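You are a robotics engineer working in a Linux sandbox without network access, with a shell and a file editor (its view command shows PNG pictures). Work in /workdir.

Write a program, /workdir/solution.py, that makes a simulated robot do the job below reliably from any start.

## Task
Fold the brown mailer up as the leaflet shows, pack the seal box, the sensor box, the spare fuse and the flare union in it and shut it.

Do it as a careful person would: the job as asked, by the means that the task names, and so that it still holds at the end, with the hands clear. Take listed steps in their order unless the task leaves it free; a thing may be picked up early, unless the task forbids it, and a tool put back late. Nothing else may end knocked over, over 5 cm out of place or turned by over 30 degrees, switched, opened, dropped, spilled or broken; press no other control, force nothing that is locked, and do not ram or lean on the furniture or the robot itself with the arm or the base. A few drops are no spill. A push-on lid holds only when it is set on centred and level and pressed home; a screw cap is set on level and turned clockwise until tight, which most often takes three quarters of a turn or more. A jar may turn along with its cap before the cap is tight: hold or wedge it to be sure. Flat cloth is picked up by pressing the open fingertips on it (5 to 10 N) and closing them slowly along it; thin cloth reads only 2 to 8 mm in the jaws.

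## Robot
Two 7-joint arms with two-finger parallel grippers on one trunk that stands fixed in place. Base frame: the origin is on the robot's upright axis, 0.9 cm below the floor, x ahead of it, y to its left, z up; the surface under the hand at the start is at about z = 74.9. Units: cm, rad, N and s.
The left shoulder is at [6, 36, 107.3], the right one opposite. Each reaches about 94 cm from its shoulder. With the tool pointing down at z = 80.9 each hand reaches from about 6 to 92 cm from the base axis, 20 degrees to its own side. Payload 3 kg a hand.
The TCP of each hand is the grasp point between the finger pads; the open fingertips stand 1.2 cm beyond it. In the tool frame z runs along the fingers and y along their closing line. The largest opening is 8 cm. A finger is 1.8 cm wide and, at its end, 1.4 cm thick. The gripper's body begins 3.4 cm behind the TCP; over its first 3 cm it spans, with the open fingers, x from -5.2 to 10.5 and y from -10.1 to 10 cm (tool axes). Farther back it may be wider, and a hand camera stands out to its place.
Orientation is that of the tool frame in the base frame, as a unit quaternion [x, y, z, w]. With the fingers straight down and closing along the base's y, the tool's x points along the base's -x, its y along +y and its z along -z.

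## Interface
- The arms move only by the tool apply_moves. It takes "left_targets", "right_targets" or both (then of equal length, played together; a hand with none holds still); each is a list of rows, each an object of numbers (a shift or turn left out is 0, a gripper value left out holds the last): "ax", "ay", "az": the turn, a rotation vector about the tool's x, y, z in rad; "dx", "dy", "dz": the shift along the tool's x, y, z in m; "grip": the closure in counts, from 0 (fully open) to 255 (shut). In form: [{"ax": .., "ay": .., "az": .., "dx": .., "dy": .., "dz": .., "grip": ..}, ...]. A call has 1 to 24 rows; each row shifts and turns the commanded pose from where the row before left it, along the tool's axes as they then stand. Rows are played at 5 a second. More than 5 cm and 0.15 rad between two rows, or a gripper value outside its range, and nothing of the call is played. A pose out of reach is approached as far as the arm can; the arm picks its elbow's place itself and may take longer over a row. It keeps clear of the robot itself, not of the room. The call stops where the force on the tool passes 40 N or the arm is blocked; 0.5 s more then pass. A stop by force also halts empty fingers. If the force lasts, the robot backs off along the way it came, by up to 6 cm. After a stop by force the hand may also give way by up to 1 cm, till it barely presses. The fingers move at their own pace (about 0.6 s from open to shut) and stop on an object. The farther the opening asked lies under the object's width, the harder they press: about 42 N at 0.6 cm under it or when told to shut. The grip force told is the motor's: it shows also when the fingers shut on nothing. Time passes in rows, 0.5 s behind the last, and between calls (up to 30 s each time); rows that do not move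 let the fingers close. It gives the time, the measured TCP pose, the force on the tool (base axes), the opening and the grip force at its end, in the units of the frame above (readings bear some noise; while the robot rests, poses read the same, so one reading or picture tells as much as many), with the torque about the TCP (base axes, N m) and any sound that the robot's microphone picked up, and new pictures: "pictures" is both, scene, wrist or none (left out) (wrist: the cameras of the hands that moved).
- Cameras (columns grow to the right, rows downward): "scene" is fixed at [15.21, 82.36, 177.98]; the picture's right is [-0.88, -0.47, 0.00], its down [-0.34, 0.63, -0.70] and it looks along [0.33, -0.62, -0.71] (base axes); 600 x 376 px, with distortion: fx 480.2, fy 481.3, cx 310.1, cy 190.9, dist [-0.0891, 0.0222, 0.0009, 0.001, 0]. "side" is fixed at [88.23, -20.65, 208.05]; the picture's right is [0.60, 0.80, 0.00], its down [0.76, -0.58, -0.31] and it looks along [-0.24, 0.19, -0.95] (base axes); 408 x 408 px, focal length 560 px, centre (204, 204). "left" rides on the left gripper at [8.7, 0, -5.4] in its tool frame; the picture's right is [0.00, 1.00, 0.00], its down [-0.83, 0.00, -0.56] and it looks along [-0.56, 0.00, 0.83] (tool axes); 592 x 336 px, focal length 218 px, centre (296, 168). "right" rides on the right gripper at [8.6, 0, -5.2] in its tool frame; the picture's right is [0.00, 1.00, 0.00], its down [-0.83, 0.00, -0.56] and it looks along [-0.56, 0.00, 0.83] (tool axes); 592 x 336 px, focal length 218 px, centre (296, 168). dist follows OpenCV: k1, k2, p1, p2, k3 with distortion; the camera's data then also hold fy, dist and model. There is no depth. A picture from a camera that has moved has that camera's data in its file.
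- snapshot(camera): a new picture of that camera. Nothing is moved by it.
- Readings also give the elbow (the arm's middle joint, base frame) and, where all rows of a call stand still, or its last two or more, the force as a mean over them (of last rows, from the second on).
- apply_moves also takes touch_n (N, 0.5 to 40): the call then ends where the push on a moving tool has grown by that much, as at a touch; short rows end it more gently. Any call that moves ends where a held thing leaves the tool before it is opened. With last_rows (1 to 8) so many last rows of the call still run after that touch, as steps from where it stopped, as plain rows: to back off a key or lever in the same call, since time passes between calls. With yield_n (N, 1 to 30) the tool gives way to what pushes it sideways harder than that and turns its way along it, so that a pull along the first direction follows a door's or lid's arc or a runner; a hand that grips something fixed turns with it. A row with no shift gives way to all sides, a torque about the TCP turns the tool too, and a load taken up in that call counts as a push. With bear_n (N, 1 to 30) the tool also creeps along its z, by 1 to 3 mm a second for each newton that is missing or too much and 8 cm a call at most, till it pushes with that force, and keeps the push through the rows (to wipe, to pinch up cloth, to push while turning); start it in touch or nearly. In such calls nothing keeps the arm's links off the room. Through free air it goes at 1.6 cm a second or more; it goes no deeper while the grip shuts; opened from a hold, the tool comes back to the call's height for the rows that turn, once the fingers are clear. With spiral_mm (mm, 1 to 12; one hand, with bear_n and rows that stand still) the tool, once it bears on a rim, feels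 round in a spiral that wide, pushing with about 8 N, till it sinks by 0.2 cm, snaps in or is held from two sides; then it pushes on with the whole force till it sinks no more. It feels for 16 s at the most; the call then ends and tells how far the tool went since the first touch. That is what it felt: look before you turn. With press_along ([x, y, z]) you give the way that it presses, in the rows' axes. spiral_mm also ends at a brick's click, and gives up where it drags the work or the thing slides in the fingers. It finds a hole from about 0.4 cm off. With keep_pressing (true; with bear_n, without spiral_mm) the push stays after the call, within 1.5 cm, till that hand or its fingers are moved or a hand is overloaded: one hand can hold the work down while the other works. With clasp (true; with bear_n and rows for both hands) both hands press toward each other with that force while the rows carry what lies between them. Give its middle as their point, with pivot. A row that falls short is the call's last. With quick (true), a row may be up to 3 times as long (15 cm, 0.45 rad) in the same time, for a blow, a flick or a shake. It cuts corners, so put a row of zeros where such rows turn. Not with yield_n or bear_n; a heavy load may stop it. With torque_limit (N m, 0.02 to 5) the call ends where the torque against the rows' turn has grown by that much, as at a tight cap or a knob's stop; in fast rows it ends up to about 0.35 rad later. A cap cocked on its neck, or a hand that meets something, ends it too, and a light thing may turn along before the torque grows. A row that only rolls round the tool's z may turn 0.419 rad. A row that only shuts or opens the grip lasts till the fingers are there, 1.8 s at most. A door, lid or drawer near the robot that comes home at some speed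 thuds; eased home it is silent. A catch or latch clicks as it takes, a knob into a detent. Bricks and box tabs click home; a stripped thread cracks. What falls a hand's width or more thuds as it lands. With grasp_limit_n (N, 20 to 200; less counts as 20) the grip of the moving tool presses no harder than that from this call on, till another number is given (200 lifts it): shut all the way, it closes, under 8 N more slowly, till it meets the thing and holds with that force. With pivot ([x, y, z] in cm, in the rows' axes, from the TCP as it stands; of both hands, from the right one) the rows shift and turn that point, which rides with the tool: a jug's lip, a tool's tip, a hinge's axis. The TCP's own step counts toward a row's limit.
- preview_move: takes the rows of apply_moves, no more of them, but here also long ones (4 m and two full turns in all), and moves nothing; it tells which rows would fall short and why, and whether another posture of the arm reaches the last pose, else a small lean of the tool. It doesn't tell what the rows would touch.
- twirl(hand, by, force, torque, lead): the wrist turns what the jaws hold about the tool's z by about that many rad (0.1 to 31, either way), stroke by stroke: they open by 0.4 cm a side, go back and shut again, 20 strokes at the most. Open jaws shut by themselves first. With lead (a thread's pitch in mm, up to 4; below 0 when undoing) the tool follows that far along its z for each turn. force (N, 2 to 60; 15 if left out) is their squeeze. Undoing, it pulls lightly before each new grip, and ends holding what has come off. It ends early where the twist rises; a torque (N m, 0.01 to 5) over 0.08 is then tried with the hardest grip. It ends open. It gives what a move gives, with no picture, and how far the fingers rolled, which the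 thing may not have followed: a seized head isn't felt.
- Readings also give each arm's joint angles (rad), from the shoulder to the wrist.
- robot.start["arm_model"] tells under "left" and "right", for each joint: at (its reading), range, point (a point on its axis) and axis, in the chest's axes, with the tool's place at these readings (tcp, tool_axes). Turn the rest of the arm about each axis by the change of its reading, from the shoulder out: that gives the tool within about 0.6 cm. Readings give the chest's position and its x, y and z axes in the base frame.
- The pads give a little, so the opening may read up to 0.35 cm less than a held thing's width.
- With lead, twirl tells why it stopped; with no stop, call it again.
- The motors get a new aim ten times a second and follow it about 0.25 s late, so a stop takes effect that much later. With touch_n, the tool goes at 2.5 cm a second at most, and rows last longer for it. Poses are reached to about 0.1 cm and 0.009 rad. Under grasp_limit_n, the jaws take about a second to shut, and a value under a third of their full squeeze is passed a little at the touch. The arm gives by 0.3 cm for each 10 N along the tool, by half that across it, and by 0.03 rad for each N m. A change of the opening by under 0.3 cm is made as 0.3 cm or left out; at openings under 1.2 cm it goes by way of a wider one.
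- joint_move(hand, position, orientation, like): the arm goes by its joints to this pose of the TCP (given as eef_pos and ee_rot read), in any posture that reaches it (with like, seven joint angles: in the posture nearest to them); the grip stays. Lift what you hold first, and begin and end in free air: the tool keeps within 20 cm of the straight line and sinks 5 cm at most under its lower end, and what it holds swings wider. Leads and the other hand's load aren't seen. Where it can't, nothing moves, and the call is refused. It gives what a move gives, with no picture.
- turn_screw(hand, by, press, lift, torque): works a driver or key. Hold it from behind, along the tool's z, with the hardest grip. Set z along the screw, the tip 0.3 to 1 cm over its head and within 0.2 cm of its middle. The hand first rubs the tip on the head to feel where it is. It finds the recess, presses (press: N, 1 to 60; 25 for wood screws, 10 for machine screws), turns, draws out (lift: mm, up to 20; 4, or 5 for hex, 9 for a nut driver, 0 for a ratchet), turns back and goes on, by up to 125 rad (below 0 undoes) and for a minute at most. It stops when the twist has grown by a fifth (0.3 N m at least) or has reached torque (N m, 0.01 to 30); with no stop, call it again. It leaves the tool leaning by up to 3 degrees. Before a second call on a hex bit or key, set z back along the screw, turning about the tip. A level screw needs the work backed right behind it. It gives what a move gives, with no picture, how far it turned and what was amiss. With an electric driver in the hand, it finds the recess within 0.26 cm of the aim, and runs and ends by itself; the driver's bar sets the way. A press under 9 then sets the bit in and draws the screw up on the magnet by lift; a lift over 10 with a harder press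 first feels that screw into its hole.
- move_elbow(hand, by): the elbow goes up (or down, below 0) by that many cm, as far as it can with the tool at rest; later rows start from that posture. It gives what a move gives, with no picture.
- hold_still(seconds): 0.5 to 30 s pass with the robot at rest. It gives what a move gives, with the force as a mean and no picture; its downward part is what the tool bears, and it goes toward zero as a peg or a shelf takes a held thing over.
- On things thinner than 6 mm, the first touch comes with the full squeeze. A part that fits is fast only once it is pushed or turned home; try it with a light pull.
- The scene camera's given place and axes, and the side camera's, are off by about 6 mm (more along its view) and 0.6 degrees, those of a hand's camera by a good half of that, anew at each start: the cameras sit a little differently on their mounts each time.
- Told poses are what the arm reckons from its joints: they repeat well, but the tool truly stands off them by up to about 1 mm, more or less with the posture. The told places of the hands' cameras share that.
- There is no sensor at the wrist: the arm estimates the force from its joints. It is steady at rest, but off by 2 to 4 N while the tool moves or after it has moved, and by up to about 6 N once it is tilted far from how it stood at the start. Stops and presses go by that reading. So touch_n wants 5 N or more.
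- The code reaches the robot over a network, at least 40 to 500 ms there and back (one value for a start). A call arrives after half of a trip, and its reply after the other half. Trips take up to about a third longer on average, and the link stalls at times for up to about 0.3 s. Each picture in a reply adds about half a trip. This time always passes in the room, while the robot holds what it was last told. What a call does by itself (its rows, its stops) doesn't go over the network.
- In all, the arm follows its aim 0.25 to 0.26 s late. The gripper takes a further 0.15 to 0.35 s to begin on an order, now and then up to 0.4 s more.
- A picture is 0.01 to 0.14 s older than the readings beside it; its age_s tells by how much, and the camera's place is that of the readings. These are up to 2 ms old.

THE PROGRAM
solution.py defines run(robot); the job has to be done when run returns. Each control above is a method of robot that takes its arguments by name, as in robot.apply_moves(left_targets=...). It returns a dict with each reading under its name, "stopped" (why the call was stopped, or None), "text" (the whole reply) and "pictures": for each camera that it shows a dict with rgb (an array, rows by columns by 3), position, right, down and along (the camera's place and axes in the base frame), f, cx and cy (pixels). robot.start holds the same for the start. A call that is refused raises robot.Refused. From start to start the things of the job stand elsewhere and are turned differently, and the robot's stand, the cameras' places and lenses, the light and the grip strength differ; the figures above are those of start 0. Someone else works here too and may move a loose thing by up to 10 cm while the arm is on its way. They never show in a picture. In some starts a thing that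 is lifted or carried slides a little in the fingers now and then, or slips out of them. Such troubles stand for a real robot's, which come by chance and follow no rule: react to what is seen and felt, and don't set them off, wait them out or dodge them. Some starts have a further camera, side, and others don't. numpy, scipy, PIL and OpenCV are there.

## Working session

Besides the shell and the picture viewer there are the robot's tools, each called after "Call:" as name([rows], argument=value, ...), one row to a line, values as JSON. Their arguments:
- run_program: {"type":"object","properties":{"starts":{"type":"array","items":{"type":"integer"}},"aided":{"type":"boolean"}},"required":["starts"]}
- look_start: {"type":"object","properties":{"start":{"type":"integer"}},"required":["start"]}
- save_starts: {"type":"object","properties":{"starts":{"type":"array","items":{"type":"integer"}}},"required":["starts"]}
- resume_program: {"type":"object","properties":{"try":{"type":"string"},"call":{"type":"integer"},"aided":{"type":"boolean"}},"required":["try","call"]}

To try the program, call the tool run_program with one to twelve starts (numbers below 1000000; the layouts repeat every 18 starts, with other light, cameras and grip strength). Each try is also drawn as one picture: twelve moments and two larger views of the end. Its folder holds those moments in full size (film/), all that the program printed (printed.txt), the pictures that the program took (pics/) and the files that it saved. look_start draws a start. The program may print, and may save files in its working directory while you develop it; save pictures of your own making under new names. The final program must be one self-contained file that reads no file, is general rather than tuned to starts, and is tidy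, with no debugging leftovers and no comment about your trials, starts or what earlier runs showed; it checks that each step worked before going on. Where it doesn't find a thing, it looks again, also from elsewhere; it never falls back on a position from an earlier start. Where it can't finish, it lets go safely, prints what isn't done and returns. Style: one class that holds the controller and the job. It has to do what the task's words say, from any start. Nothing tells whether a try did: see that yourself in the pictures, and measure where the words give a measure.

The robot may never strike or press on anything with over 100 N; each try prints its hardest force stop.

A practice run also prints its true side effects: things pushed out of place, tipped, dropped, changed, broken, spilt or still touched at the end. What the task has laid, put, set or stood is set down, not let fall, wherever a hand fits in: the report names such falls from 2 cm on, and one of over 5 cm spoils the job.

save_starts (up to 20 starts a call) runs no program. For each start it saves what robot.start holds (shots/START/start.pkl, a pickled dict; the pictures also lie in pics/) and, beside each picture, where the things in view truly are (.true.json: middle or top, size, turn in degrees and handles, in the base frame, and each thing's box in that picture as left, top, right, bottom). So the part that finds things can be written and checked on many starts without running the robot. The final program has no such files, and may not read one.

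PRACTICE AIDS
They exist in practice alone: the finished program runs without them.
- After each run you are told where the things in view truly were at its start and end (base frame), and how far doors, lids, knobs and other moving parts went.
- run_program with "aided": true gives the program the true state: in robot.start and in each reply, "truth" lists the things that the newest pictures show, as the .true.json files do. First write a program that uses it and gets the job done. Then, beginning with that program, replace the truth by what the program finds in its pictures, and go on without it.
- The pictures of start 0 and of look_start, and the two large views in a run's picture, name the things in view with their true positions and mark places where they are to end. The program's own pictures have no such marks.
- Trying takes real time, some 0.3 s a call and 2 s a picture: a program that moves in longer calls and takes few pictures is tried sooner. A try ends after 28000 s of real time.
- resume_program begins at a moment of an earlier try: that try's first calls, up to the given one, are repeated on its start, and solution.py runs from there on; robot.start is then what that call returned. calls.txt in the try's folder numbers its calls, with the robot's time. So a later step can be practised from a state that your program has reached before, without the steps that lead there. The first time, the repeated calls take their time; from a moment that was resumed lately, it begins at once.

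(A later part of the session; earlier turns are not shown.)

View /workdir/v/s0_scene.png

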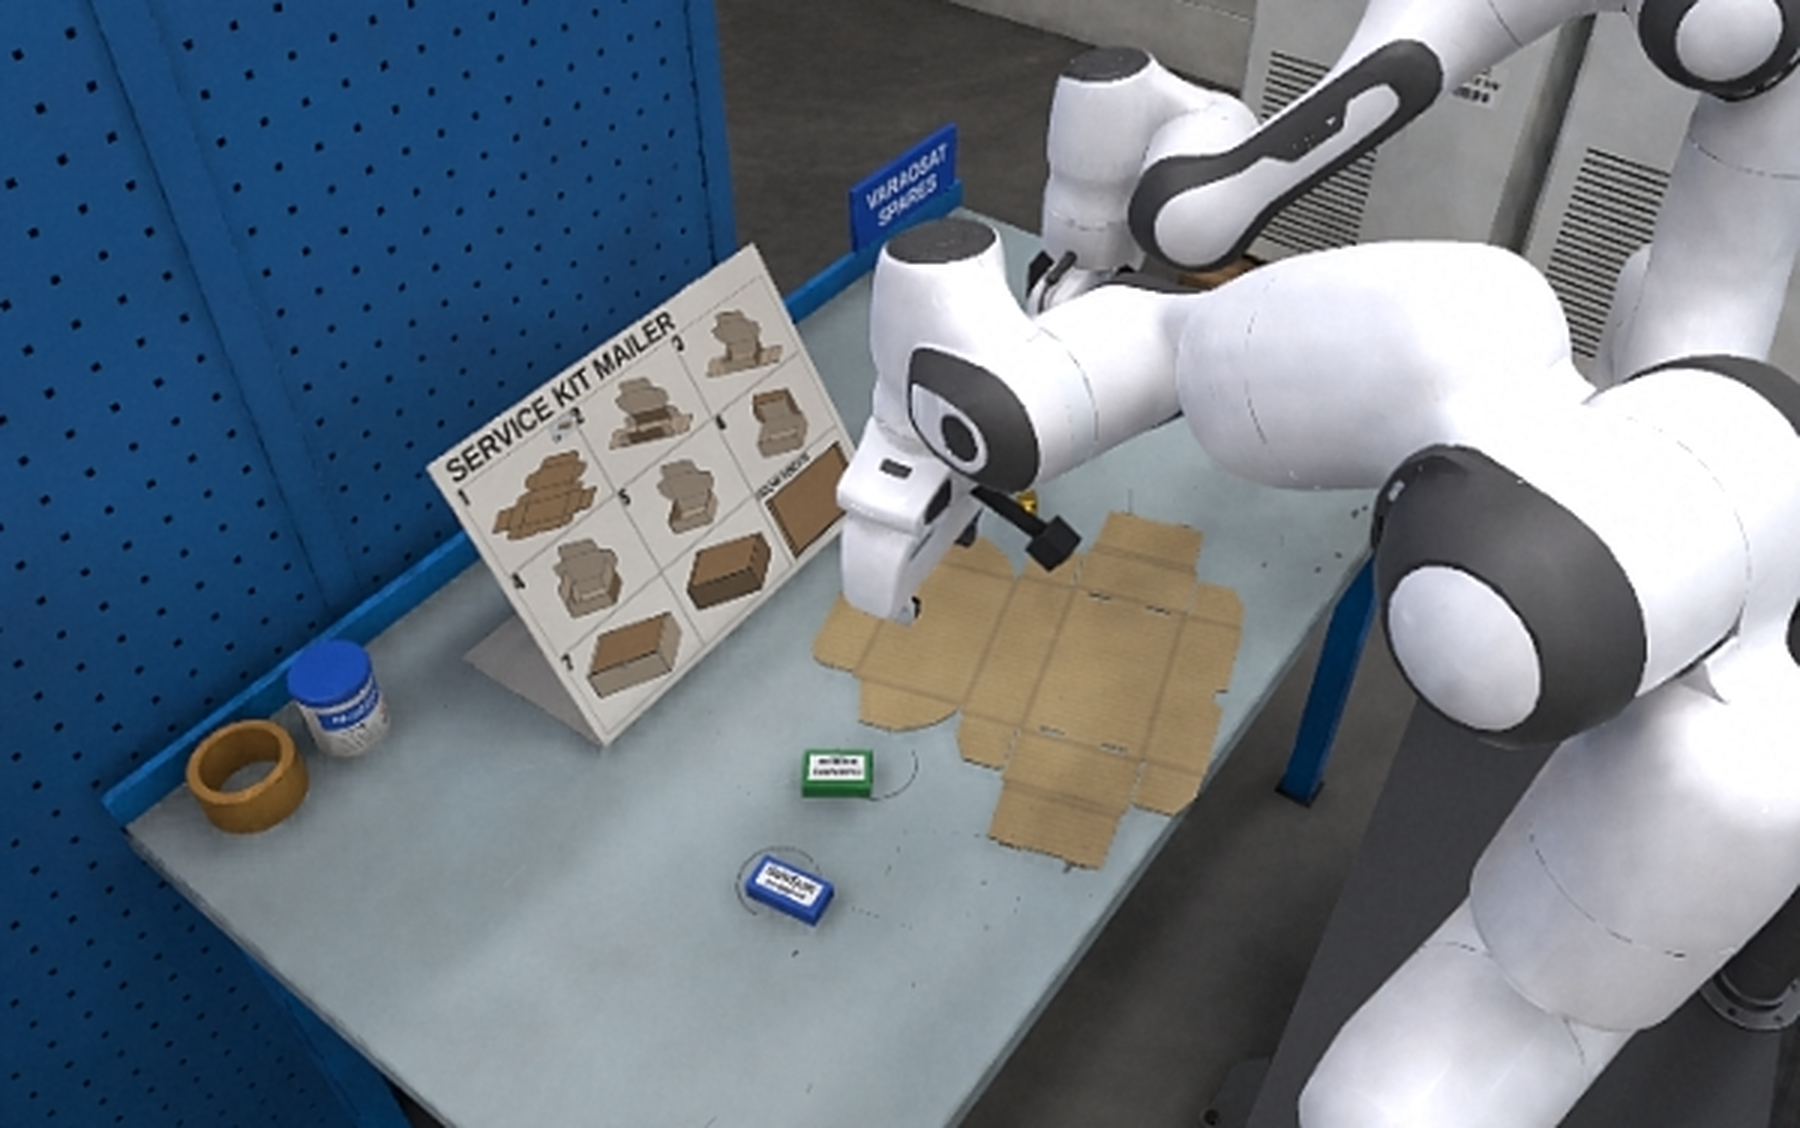

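View /workdir/v/s0_side.png

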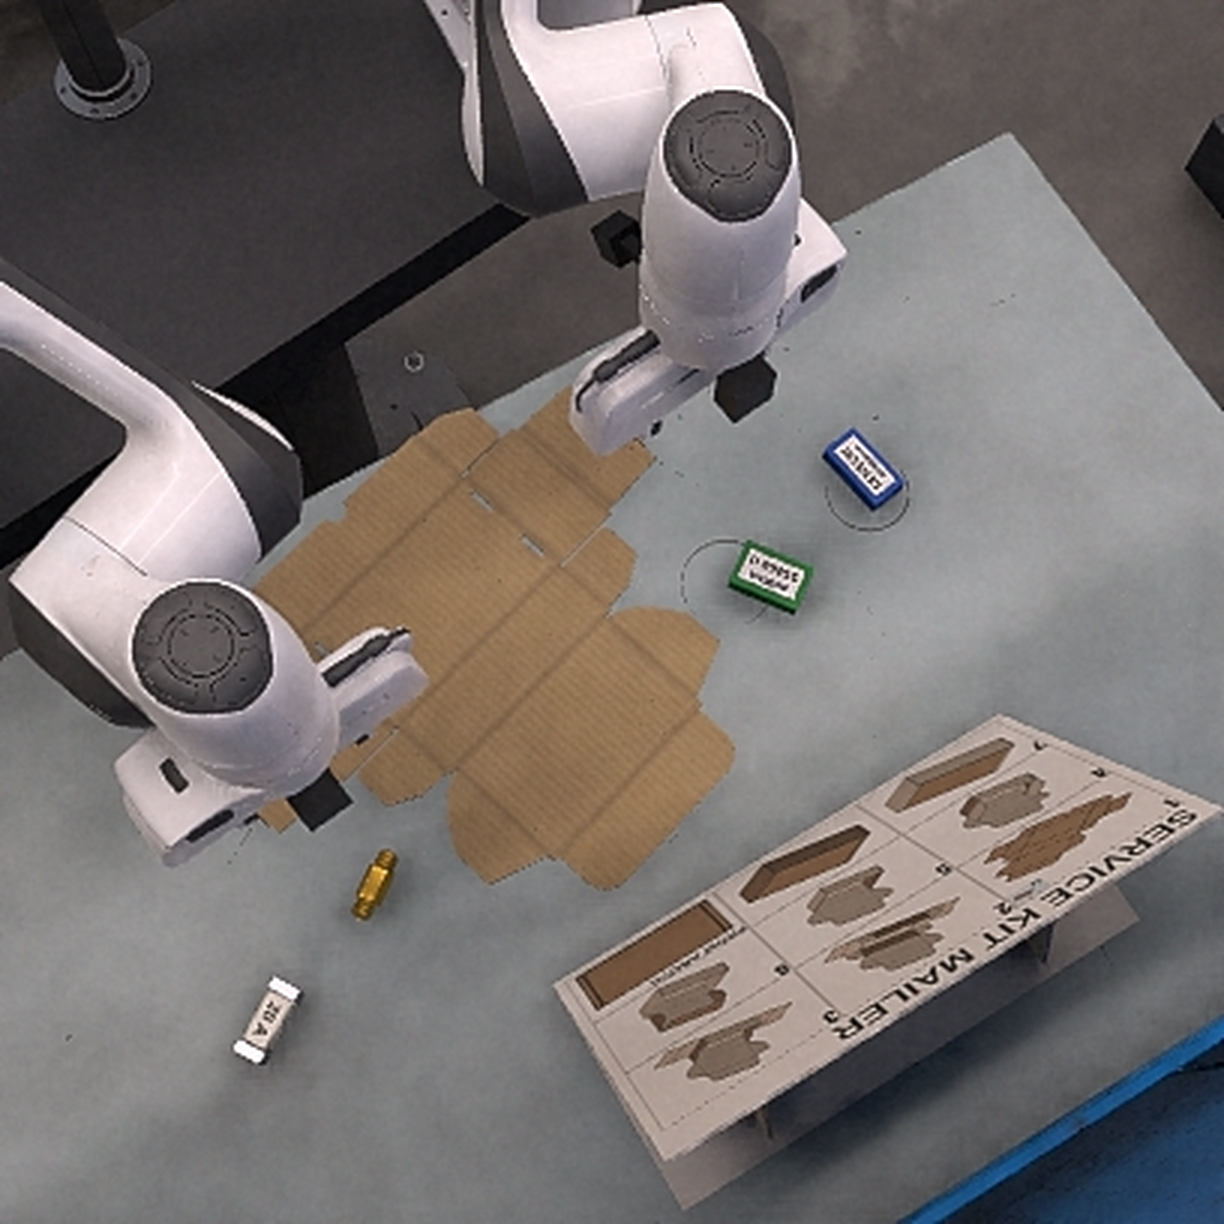

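View /workdir/v/s0_left.png

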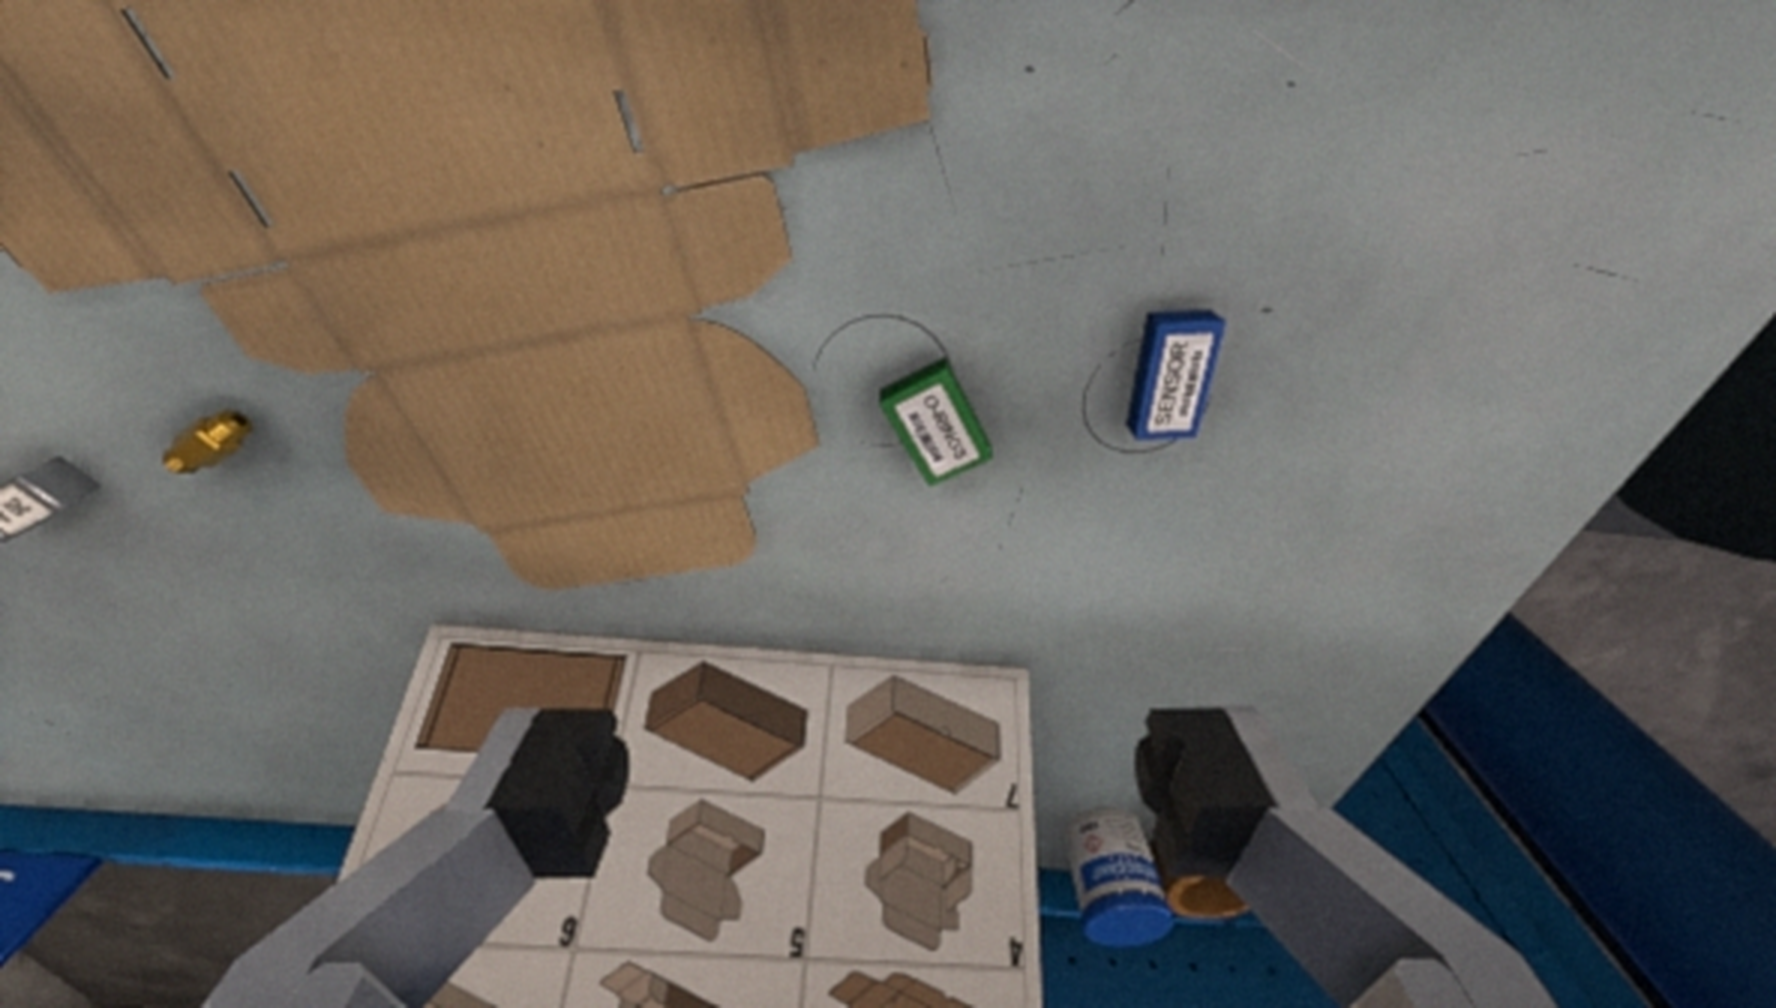

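View /workdir/v/all_scene0.png

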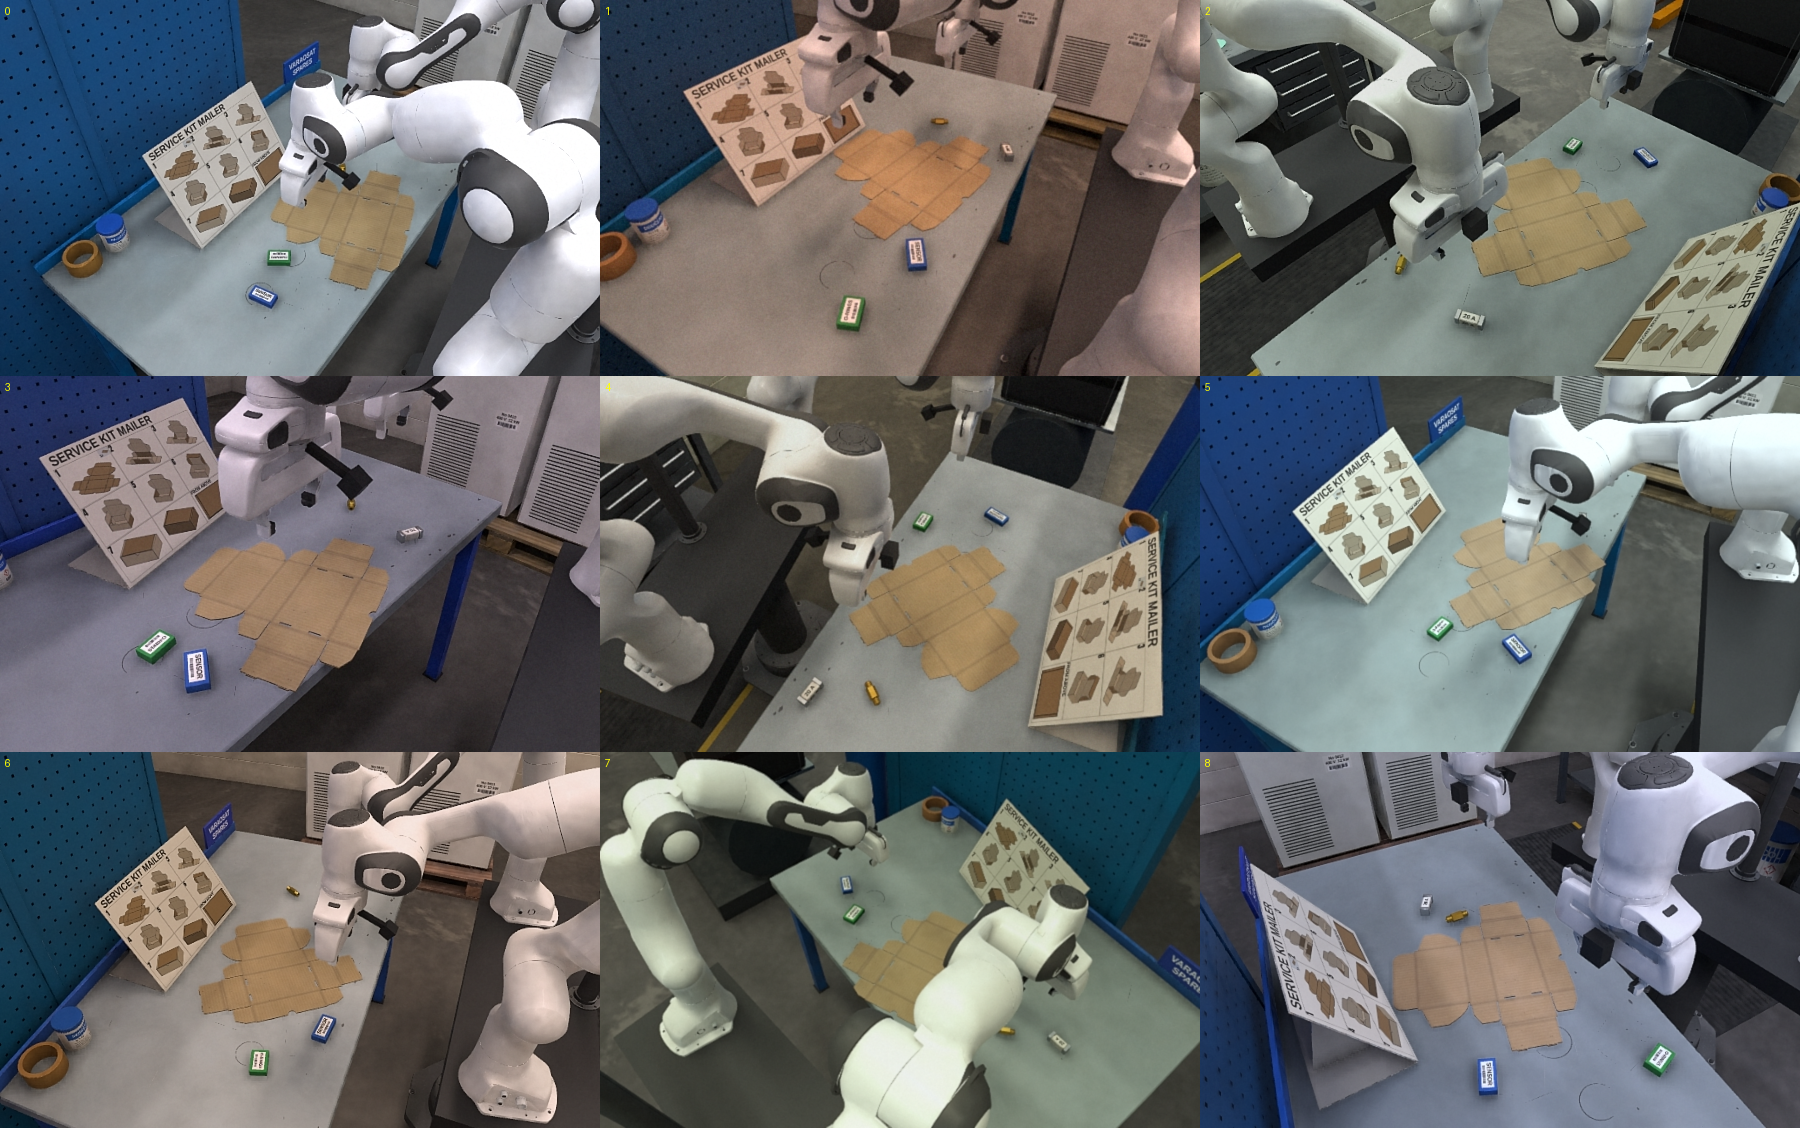

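View /workdir/v/all_scene1.png

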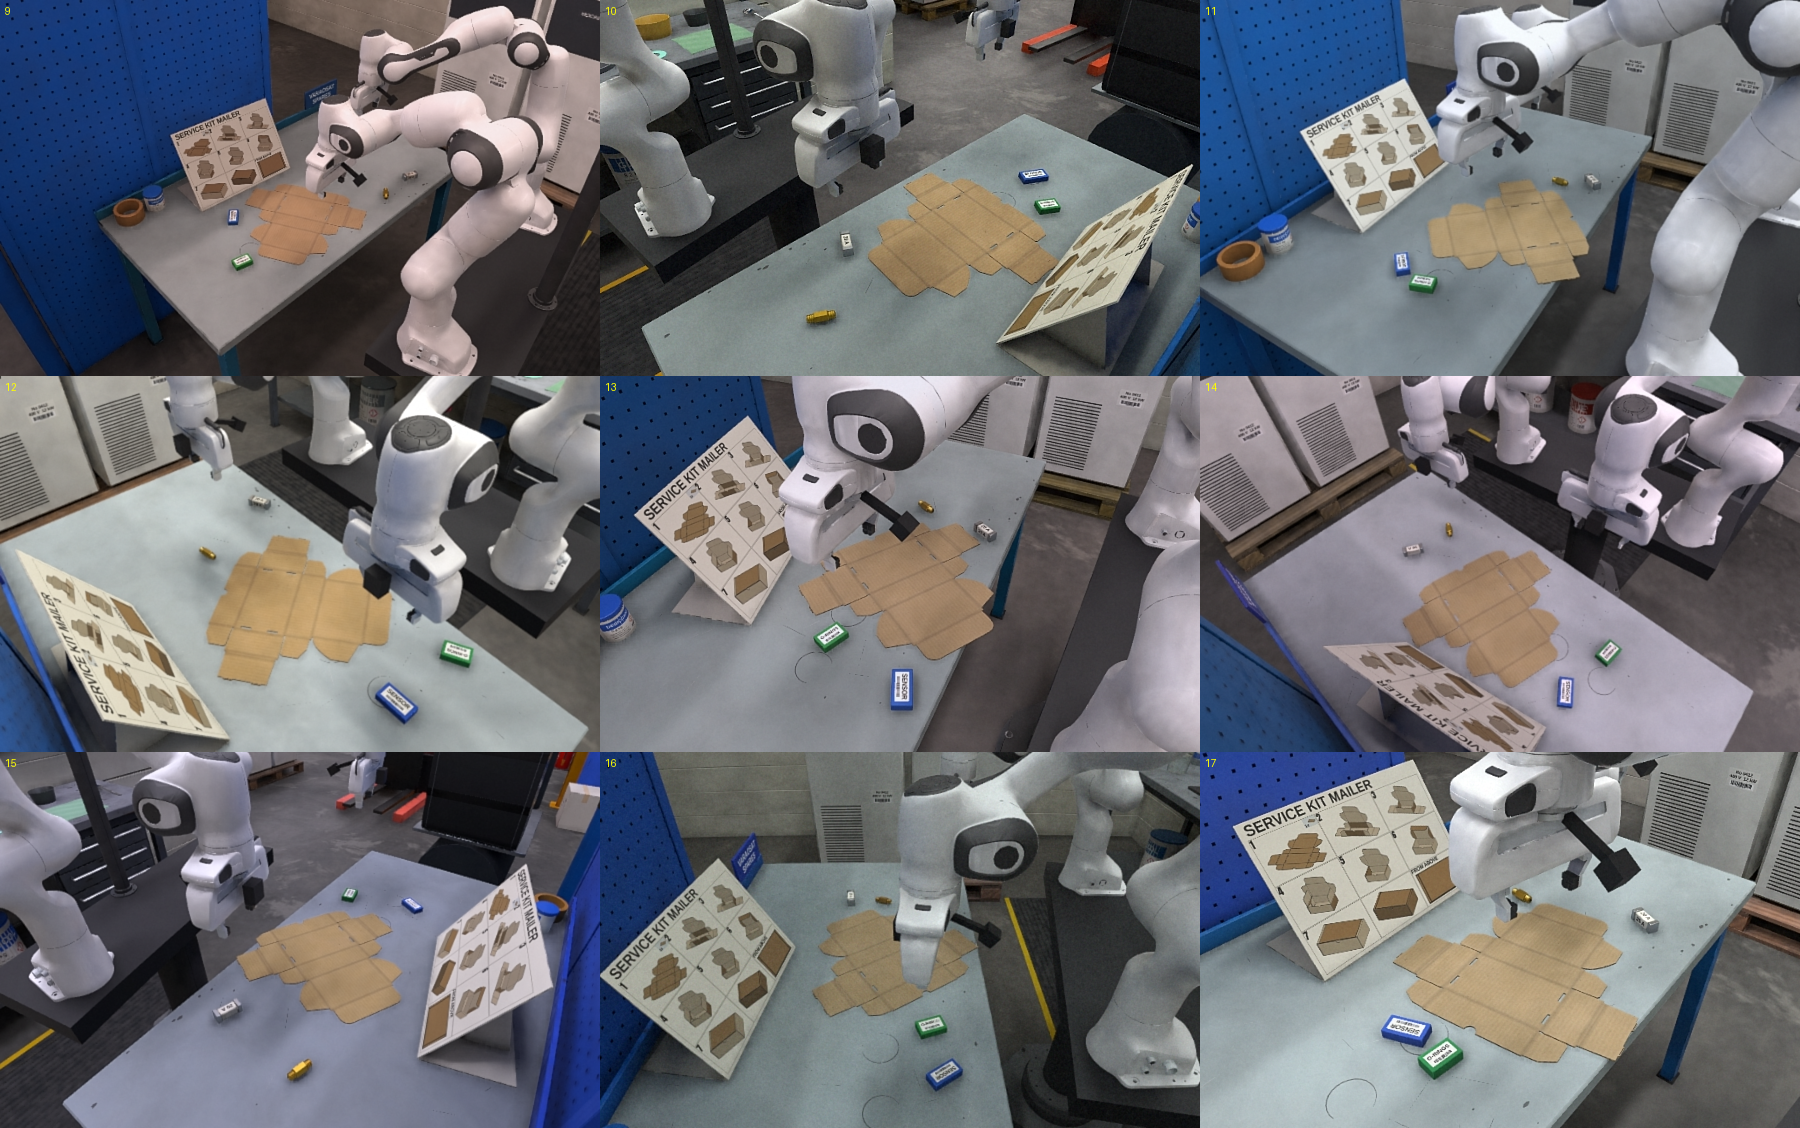

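```bash
cd /workdir; python3 -c "
import importlib
for m in ['numpy','scipy','cv2','PIL','matplotlib','mujoco','numba']:
    try: print(m, importlib.import_module(m).__version__)
    except Exception as e: print(m,'no')
"
python3 -c "
import json,glob,numpy as np,collections
acc=collections.defaultdict(lambda: collections.defaultdict(list))
for s in range(18):
    th={}
    for f in glob.glob(f'shots/{s}/pics/*.true.json'):
        for t in json.load(open(f))['things']:
            th[t['name']]=t
    m=th['brown mailer'];c=np.array(m['centre']);y=np.radians(m['yaw'])
    R=np.array([[np.cos(y),-np.sin(y),0],[np.sin(y),np.cos(y),0],[0,0,1]])
    for n,t in th.items():
        if 'moves' in t:
            acc[n]['centre'].append(R.T@(np.array(t['centre'])-c))
            acc[n]['pivot'].append(R.T@(np.array(t['pivot'])-c))
            acc[n]['axis'].append(R.T@(np.array(t['axis'])))
            if 'handles' in t: acc[n]['h'].append(R.T@(np.array(t['handles'][0])-c))
            acc[n]['so'].append(t['shut_open'])
for n in sorted(acc):
    print(n[13:],len(acc[n]['centre']),{k:(np.mean(v,0).round(2).tolist()) for k,v in acc[n].items()}, np.std(acc[n]['pivot'],0).round(2))
"
```

```text
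numpy 2.3.5
scipy 1.16.1
cv2 4.12.0
PIL 12.3.0
matplotlib no
mujoco 3.10.0
numba no
back wall 9 {'centre': [-0.02, 8.63, 0.0], 'pivot': [-0.0, 5.68, 0.0], 'axis': [1.0, 0.0, 0.0], 'so': [90.0, 0.0]} [0.06 0.03 0.  ]
front wall 9 {'centre': [0.03, -8.58, 0.0], 'pivot': [-0.01, -5.66, 0.0], 'axis': [-1.0, -0.0, 0.0], 'so': [90.0, 0.0]} [0.06 0.02 0.  ]
left back ear 6 {'centre': [-12.01, 8.45, 0.0], 'pivot': [-9.52, 8.68, 0.0], 'axis': [0.0, 1.0, 0.0], 'h': [-13.95, 8.04, 0.0], 'so': [90.0, 0.0]} [0.07 0.08 0.  ]
left front ear 11 {'centre': [-12.02, -8.46, 0.0], 'pivot': [-9.51, -8.67, 0.0], 'axis': [-0.0, 1.0, 0.0], 'h': [-13.95, -8.07, 0.0], 'so': [90.0, 0.0]} [0.08 0.05 0.  ]
left inner wall 13 {'centre': [-19.32, 0.01, 0.0], 'pivot': [-16.43, 0.01, 0.0], 'axis': [-0.0, 1.0, 0.0], 'h': [-21.46, 0.01, 0.0], 'so': [90.0, 0.0]} [0.04 0.1  0.  ]
left lid wing 7 {'centre': [-10.86, 17.14, 0.0], 'pivot': [-8.71, 16.87, 0.0], 'axis': [0.0, 1.0, 0.0], 'h': [-12.9, 18.29, 0.0], 'so': [90.0, 0.0]} [0.12 0.07 0.  ]
left outer wall 11 {'centre': [-12.82, -0.0, 0.0], 'pivot': [-9.87, 0.01, 0.0], 'axis': [0.0, 1.0, 0.0], 'so': [90.0, 0.0]} [0.03 0.08 0.  ]
left wall top 12 {'centre': [-16.11, -0.0, 0.0], 'pivot': [-15.76, 0.0, 0.0], 'axis': [-0.0, 1.0, 0.0], 'so': [90.0, 0.0]} [0.03 0.1  0.  ]
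lid 10 {'centre': [-0.03, 17.06, 0.0], 'pivot': [-0.04, 11.57, 0.0], 'axis': [1.0, 0.0, 0.0], 'so': [90.0, 0.0]} [0.09 0.04 0.  ]
right back ear 13 {'centre': [11.96, 8.48, 0.0], 'pivot': [9.47, 8.68, 0.0], 'axis': [0.0, -1.0, 0.0], 'h': [13.92, 8.07, 0.0], 'so': [90.0, 0.0]} [0.07 0.06 0.  ]
right front ear 13 {'centre': [11.96, -8.47, 0.0], 'pivot': [9.45, -8.69, 0.0], 'axis': [-0.0, -1.0, 0.0], 'h': [13.91, -8.1, 0.0], 'so': [90.0, 0.0]} [0.05 0.06 0.  ]
right inner wall 15 {'centre': [19.28, -0.02, 0.0], 'pivot': [16.39, -0.01, 0.0], 'axis': [-0.0, -1.0, 0.0], 'h': [21.42, -0.03, 0.0], 'so': [90.0, 0.0]} [0.03 0.09 0.  ]
right lid wing 14 {'centre': [10.85, 17.14, 0.0], 'pivot': [8.69, 16.91, 0.0], 'axis': [0.0, -1.0, 0.0], 'h': [12.89, 18.3, 0.0], 'so': [90.0, 0.0]} [0.12 0.07 0.  ]
right outer wall 15 {'centre': [12.78, -0.01, 0.0], 'pivot': [9.82, -0.01, 0.0], 'axis': [-0.0, -1.0, 0.0], 'so': [90.0, 0.0]} [0.03 0.06 0.  ]
right wall top 15 {'centre': [16.08, -0.02, 0.0], 'pivot': [15.72, -0.0, 0.0], 'axis': [-0.0, -1.0, 0.0], 'so': [90.0, 0.0]} [0.03 0.09 0.  ]
tuck flap 7 {'centre': [-0.07, 25.12, 0.0], 'pivot': [-0.05, 22.52, 0.0], 'axis': [1.0, 0.0, 0.0], 'h': [-0.06, 26.94, 0.0], 'so': [90.0, 0.0]} [0.13 0.04 0.  ]
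```

```bash
cd /workdir; mkdir -p dev; cat > dev/base.py <<'EOF'
import numpy as np, pickle, json
from scipy.spatial.transform import Rotation as Rot
np.set_printoptions(precision=2, suppress=True, linewidth=200)
DOWN = np.array([[-1.,0,0],[0,1,0],[0,0,-1]])
def rx(d): return Rot.from_euler('x',d,degrees=True).as_matrix()
def ry(d): return Rot.from_euler('y',d,degrees=True).as_matrix()
def rz(d): return Rot.from_euler('z',d,degrees=True).as_matrix()
def V(*a): return np.array(a,float)
class B:
    def __init__(s, robot):
        s.r=robot; s.last=robot.start; s.log=[]; s.th={}
        s.cmd={h:s.pose(h) for h in ('left','right')}
        s.note(robot.start)
    def note(s,rep):
        s.last=rep
        tr=rep.get('truth')
        if tr:
            for t in (tr['things'] if isinstance(tr,dict) and 'things' in tr else tr):
                t=dict(t); t['t']=rep.get('time'); s.th[t['name']]=t
    def pose(s,h):
        return np.array(s.last[h+'_eef_pos'],float), Rot.from_quat(s.last[h+'_ee_rot']).as_matrix()
    def rows(s,h,ways,ns):
        p,R=s.cmd[h]; out=[]
        for w,n in zip(ways,ns):
            q,Q=w[0],w[1]
            if q is None: q=p
            if Q is None: Q=R
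            rv=Rot.from_matrix(R.T@Q).as_rotvec()/n; d=(np.array(q,float)-p)/n
            for i in range(n):
                l=R.T@d/100
                row=dict(dx=l[0],dy=l[1],dz=l[2],ax=rv[0],ay=rv[1],az=rv[2])
                row={k:float(v) for k,v in row.items()}
                if len(w)>2 and w[2] is not None: row['grip']=float(np.clip(255*(1-w[2]/8),0,255))
                p=p+d; R=R@Rot.from_rotvec(rv).as_matrix()
                out.append((row,(p,R)))
        return out
    def go(s,left=None,right=None,step=4.0,turn=0.14,**kw):
        W={h:w for h,w in (('left',left),('right',right)) if w is not None}
        W={h:([w] if isinstance(w,tuple) else w) for h,w in W.items()}
        ns=[]; cur=dict(s.cmd)
        for i in range(len(next(iter(W.values())))):
            n=1
            for h,w in W.items():
                p,R=cur[h]; q,Q=w[i][:2]
                q=p if q is None else np.array(q,float); Q=R if Q is None else Q
                n=max(n,int(np.ceil(np.linalg.norm(q-p)/step-1e-6)),int(np.ceil(Rot.from_matrix(R.T@Q).magnitude()/turn-1e-6)))
                cur[h]=(q,Q)
            ns.append(n)
        rows={h:s.rows(h,w,ns) for h,w in W.items()}
        N=sum(ns); pics=kw.pop('pictures',None)
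        for a in range(0,N,24):
            args={h+'_targets':[r[0] for r in rr[a:a+24]] for h,rr in rows.items()}
            if pics and a+24>=N: args['pictures']=pics
            rep=s.r.apply_moves(**args,**kw); s.note(rep)
            for h,rr in rows.items(): s.cmd[h]=rr[min(a+24,N)-1][1]
            if rep['stopped']:
                print('STOP',rep['stopped'])
                for h in rows: s.cmd[h]=s.pose(h)
                break
        return rep
    def snap(s,c):
        rep=s.r.snapshot(camera=c)
        keep=s.last; s.note(rep)
        if 'left_eef_pos' not in rep: s.last=keep
        return rep['pictures'][c]
    def err(s,tag=''):
        print(tag,'t',s.last['time'],*[f"| {h[0]} d{s.pose(h)[0]-s.cmd[h][0]} r{np.degrees(Rot.from_matrix(s.pose(h)[1]@s.cmd[h][1].T).magnitude()):.1f} F{np.array(s.last[h+'_wrist_force'])} g{s.last[h+'_finger_gap']}" for h in ('left','right')])
EOF
cat > dev/e1.py <<'EOF'
def run(robot):
    b=B(robot)
    print(robot.start.get('truth'))
    rep=b.go(left=(V(45,35,105),DOWN),right=(V(74,-2,103),ry(-10)@DOWN),pictures='both'); b.err()
    print(rep['text']); print(rep.keys())
    b.go(right=(V(80,6,102),ry(-5)@DOWN),pictures='wrist'); b.err()
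    b.go(right=(V(80,-8,102),ry(-5)@DOWN),pictures='wrist'); b.err()
    b.go(right=(V(56,-5,108),ry(25)@DOWN),pictures='wrist'); b.err()
    b.go(right=(V(50,-18,88),ry(25)@DOWN),pictures='wrist'); b.err()
    b.go(right=(V(66,-8,88),ry(25)@DOWN),pictures='wrist'); b.err()
    b.go(right=(V(42,-6,88),ry(25)@DOWN),pictures='wrist'); b.err()
    # look at the right gripper with the left camera
    Rl=rz(-90)@ry(-45)@DOWN
    b.go(right=(V(50,-10,95),DOWN,0),left=(V(50,12,97),Rl),pictures='both'); b.err()
    b.go(right=(V(50,-4,95),rz(90)@DOWN,0),left=(V(50,12,97),Rl),pictures='both'); b.err()
    b.go(right=[(V(50,-4,95),rz(90)@DOWN,4)]*5,left=[(V(50,12,97),Rl)]*5,pictures='both'); b.err()
    rep=robot.snapshot(camera='side'); print(rep.keys(), rep['text'])
EOF
cat dev/base.py dev/e1.py > solution.py
```

```text
(no output)
```

Call:
run_program(starts=[0], aided=true)

```text
start 0: the program ran to its end; ended at 23 s after 11 calls; force stops 0; side effects: none; picture: runs/002_start0/film.png
truly, at the start (base frame, cm): brown mailer middle [43.8, -5.4, 75.0], turned -80.0 degrees; seal box middle [59.6, 18.1, 75.8], turned 28.0 degrees; brown mailer inside top [44.2, -5.3, 75.2], turned -80.0 degrees; sensor box middle [56.8, 30.5, 75.8], turned -178.0 degrees; spare fuse middle [64.4, -35.0, 76.1], turned -64.0 degrees; flare union middle [60.7, -22.6, 75.8], turned 119.0 degrees; brown mailer right back ear middle [54.2, -15.8, 75.0], turned to 0.0 degrees (shut 90.0, open 0.0); brown mailer right inner wall middle [47.1, -24.4, 75.0], turned to 0.0 degrees (shut 90.0, open 0.0); brown mailer right wall top middle [46.5, -21.3, 75.0], turned to 0.0 degrees (shut 90.0, open 0.0); brown mailer right outer wall middle [46.0, -18.0, 75.0], turned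 to -0.0 degrees (shut 90.0, open 0.0); brown mailer right lid wing middle [62.5, -13.2, 75.0], turned to 0.0 degrees (shut 90.0, open 0.0); brown mailer left back ear middle [50.1, 7.8, 75.0], turned to 0.0 degrees (shut 90.0, open 0.0); brown mailer back wall middle [52.3, -4.0, 75.0], turned to -0.0 degrees (shut 90.0, open 0.0); brown mailer left lid wing middle [58.9, 8.2, 75.0], turned to 0.0 degrees (shut 90.0, open 0.0); brown mailer right front ear middle [37.5, -18.6, 75.0], turned to -0.0 degrees (shut 90.0, open 0.0); brown mailer left inner wall middle [40.6, 13.6, 75.0], turned to 0.0 degrees (shut 90.0, open 0.0)
truly, at the end (base frame, cm): brown mailer middle [43.8, -5.4, 75.0], turned -80.0 degrees; seal box middle [59.6, 18.1, 75.8], turned 28.0 degrees; brown mailer inside top [44.2, -5.3, 75.2], turned -80.0 degrees; sensor box middle [56.8, 30.5, 75.8], turned -178.0 degrees; spare fuse middle [64.4, -35.0, 76.1], turned -64.0 degrees; flare union middle [60.7, -22.6, 75.8], turned 119.0 degrees; brown mailer back wall middle [52.3, -4.0, 75.0], turned to -0.0 degrees (shut 90.0, open 0.0); brown mailer right back ear middle [54.2, -15.8, 75.0], turned to 0.0 degrees (shut 90.0, open 0.0); brown mailer right outer wall middle [46.0, -18.0, 75.0], turned to -0.0 degrees (shut 90.0, open 0.0); brown mailer left back ear middle [50.1, 7.8, 75.0], turned to 0.0 degrees (shut 90.0, open 0.0); brown mailer front wall middle [35.4, -6.9, 75.0], turned to 0.0 degrees (shut 90.0, open 0.0); brown mailer lid middle [60.6, -2.5, 75.0], turned to -0.0 degrees (shut 90.0, open 0.0); brown mailer left wall top middle [41.1, 10.5, 75.0], turned to 0.0 degrees (shut 90.0, open 0.0); brown mailer right wall top middle [46.5, -21.3, 75.0], turned to 0.0 degrees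 (shut 90.0, open 0.0); brown mailer left inner wall middle [40.6, 13.6, 75.0], turned to 0.0 degrees (shut 90.0, open 0.0); brown mailer left outer wall middle [41.7, 7.2, 75.0], turned to -0.0 degrees (shut 90.0, open 0.0)
truly, parts that move: brown mailer right back ear turns from 90 (shut) to 0 (open) degrees: 0 at the start, 0 to 0 on the way, 0 at the end; brown mailer right inner wall turns from 90 (shut) to 0 (open) degrees: 0 at the start, 0 to 0 on the way, 0 at the end; brown mailer right wall top turns from 90 (shut) to 0 (open) degrees: 0 at the start, 0 to 0 on the way, 0 at the end; brown mailer right outer wall turns from 90 (shut) to 0 (open) degrees: -0 at the start, -0 to -0 on the way, -0 at the end; brown mailer right lid wing turns from 90 (shut) to 0 (open) degrees: 0 at the start, 0 to 0 on the way, 0 at the end; brown mailer left back ear turns from 90 (shut) to 0 (open) degrees: 0 at the start, 0 to 0 on the way, 0 at the end; brown mailer back wall turns from 90 (shut) to 0 (open) degrees: -0 at the start, -0 to -0 on the way, -0 at the end; brown mailer left lid wing turns from 90 (shut) to 0 (open) degrees: 0 at the start, 0 to 0 on the way, 0 at the end
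r d[-0.01  0.06  0.03] r0.3 F[-0.8 -1.   1. ] g8.01
time: 2.0
left_eef_pos: [44.96, 35.0, 104.94]
left_ee_rot: [0.001, 1.0, -0.001, 0.001]
left_wrist_force: [-0.8, -0.5, -0.3]
left_ft_torque: [0.26, -0.2, -0.24]
left_finger_gap: 8.01
left_grip_force: 0.1
left_joint angles: [0.168, -0.466, -0.138, 2.597, -0.07, 1.005, 0.08]
left_elbow: [-0.61, 38.29, 139.17]
right_eef_pos: [73.99, -1.94, 103.03]
right_ee_rot: [0.002, 0.996, -0.002, 0.087]
right_wrist_force: [-0.8, -1.0, 1.0]
right_ft_torque: [0.03, -0.04, 0.11]
right_finger_gap: 8.01
right_grip_force: 0.1
right_joint angles: [0.398, 0.637, 0.117, 1.293, -0.176, 1.066, 0.565]
right_elbow: [29.01, -25.29, 127.8]
left joints allow a turn about the tool's z of: [4.538, -2.967]
right joints allow a turn about the tool's z of: [1.571, -4.538]
chest position: [-0.01, -0.04, 107.3]
chest axes: [[1.0, 0.0001, 0.0002], [-0.0001, 1.0, 0.0003], [-0.0002, -0.0003, 1.0]]
dict_keys(['stopped', 'text', 'time', 'left_eef_pos', 'left_ee_rot', 'left_wrist_force', 'left_ft_torque', 'left_finger_gap', 'left_grip_force', 'left_joint angles', 'left_elbow', 'right_eef_pos', 'right_ee_rot', 'right_wrist_force', 'right_ft_torque', 'right_finger_gap', 'right_grip_force', 'right_joint angles', 'right_elbow', "left joints allow a turn about the tool's z of", "right joints allow a turn about the tool's z of", 'chest position', 'chest axes', 'truth', 'pictures'])
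 t 3.6 | l d[-0.02  0.04 -0.06] r0.0 F[-0.6  0.6 -1. ] g8.01 | r d[-2.49 -3.19  0.3 ] r2.1 F[ 0.1 -0.1  0.7] g8.01
 t 5.4 | l d[-0.01 -0.03 -0.06] r0.1 F[ 0.1 -0.1 -0.3] g8.01 | r d[-2.51 -3.25  0.36] r2.2 F[ 0.5 -1.5  0.7] g8.01
 t 7.6 | l d[-0.01  0.01 -0.07] r0.0 F[ 0.4 -1.7 -0.9] g8.01 | r d[-2.66 -3.24 -0.51] r2.2 F[ 0.7 -2.   0.3] g8.01
 t 9.7 | l d[-0.04  0.02 -0.07] r0.0 F[ 0.2 -1.7 -1. ] g8.01 | r d[-1.96 -3.27 -0.67] r2.0 F[-1.2 -0.8  0.8] g8.01
 t 11.5 | l d[-0.05  0.01 -0.05] r0.1 F[ 1.1 -0.4  0.4] g8.01 | r d[-2.03 -3.2  -0.14] r2.1 F[-2.1 -2.5  1.2] g8.01
 t 13.6 | l d[-0.01  0.01 -0.08] r0.0 F[1.8 0.2 0. ] g8.01 | r d[-2.03 -3.22 -0.98] r2.2 F[-0.6 -0.4  0.3] g8.01
 t 17.0 | l d[ 0.04 -0.01  0.  ] r0.3 F[-1.3 -1.   2. ] g8.01 | r d[-2.19 -3.18 -0.6 ] r1.8 F[-0.8 -0.4  0.9] g0.0
 t 20.3 | l d[0.02 0.01 0.03] r0.2 F[-0.6 -0.8  1.6] g8.01 | r d[-2.21 -3.25 -0.69] r2.1 F[-0.5 -1.9  0.7] g0.0
 t 22.6 | l d[0.02 0.02 0.03] r0.2 F[-0.7 -0.7  1.6] g8.01 | r d[-2.2  -3.25 -0.67] r2.1 F[-0.4 -1.8  0.8] g4.0
dict_keys(['stopped', 'text', 'taken', 'truth', 'pictures']) taken
```

```bash
cd /workdir; ls -R runs/002_start0 | head -80; cat runs/002_start0/calls.txt | cut -c1-300; cat > dev/mont.py <<'EOF'
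import sys
from PIL import Image, ImageDraw
def mont(files,out,cols=2,scale=1.0,crop=None):
    ims=[]
    for f in files:
        im=Image.open(f).convert('RGB')
        if crop: im=im.crop(crop)
        im=im.resize((int(im.width*scale),int(im.height*scale)),Image.LANCZOS)
        ImageDraw.Draw(im).text((4,4),f.split('/')[-1],fill=(255,255,0)); ims.append(im)
    w=max(i.width for i in ims);h=max(i.height for i in ims)
    M=Image.new('RGB',(w*min(cols,len(ims)),h*((len(ims)+cols-1)//cols)))
    for i,im in enumerate(ims): M.paste(im,((i%cols)*w,(i//cols)*h))
    M.save(out)
if __name__=='__main__':
    mont(sys.argv[4:],sys.argv[1],int(sys.argv[2]),float(sys.argv[3]))
EOF
```

```text
runs/002_start0:
calls.txt
film
film.png
pics
printed.txt
solution.py

runs/002_start0/film:
00_0s.png
01_2s.png
02_2s.png
03_8s.png
04_14s.png
05_14s.png
06_17s.png
07_17s.png
08_20s.png
09_23s.png
10_23s.png
11_23s.png

runs/002_start0/pics:
000_left.json
000_left.png
000_right.json
000_right.png
000_scene.json
000_scene.png
000_side.json
000_side.png
001_left.json
001_left.png
001_right.json
001_right.png
001_scene.json
001_scene.png
002_right.json
002_right.png
003_right.json
003_right.png
004_right.json
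004_right.png
006_right.json
006_right.png
007_right.json
007_right.png
008_right.json
008_right.png
010_left.json
010_left.png
010_right.json
010_right.png
010_scene.json
010_scene.png
011_left.json
011_left.png
011_right.json
011_right.png
011_scene.json
011_scene.png
012_left.json
012_left.png
012_right.json
012_right.png
012_scene.json
012_scene.png
013_side.json
013_side.png
1 2.0 s apply_moves
2 3.6 s apply_moves
3 5.4 s apply_moves
4 7.6 s apply_moves
5 9.7 s apply_moves
6 11.5 s apply_moves
7 13.6 s apply_moves
8 17.0 s apply_moves
9 20.3 s apply_moves
10 22.6 s apply_moves
11 23.0 s snapshot
```

```bash
cd /workdir; P=runs/002_start0/pics; python3 -c "
from PIL import Image
im=Image.open('$P/002_right.png').rotate(180); im.resize((im.width*3,im.height*3),Image.LANCZOS).save('v/a.png')"; python3 dev/mont.py v/b.png 2 1.5 $P/004_right.png $P/006_right.png $P/007_right.png $P/008_right.png; python3 dev/mont.py v/c.png 2 1.5 $P/010_left.png $P/011_left.png $P/012_left.png $P/012_scene.png
```

```text
(no output)
```

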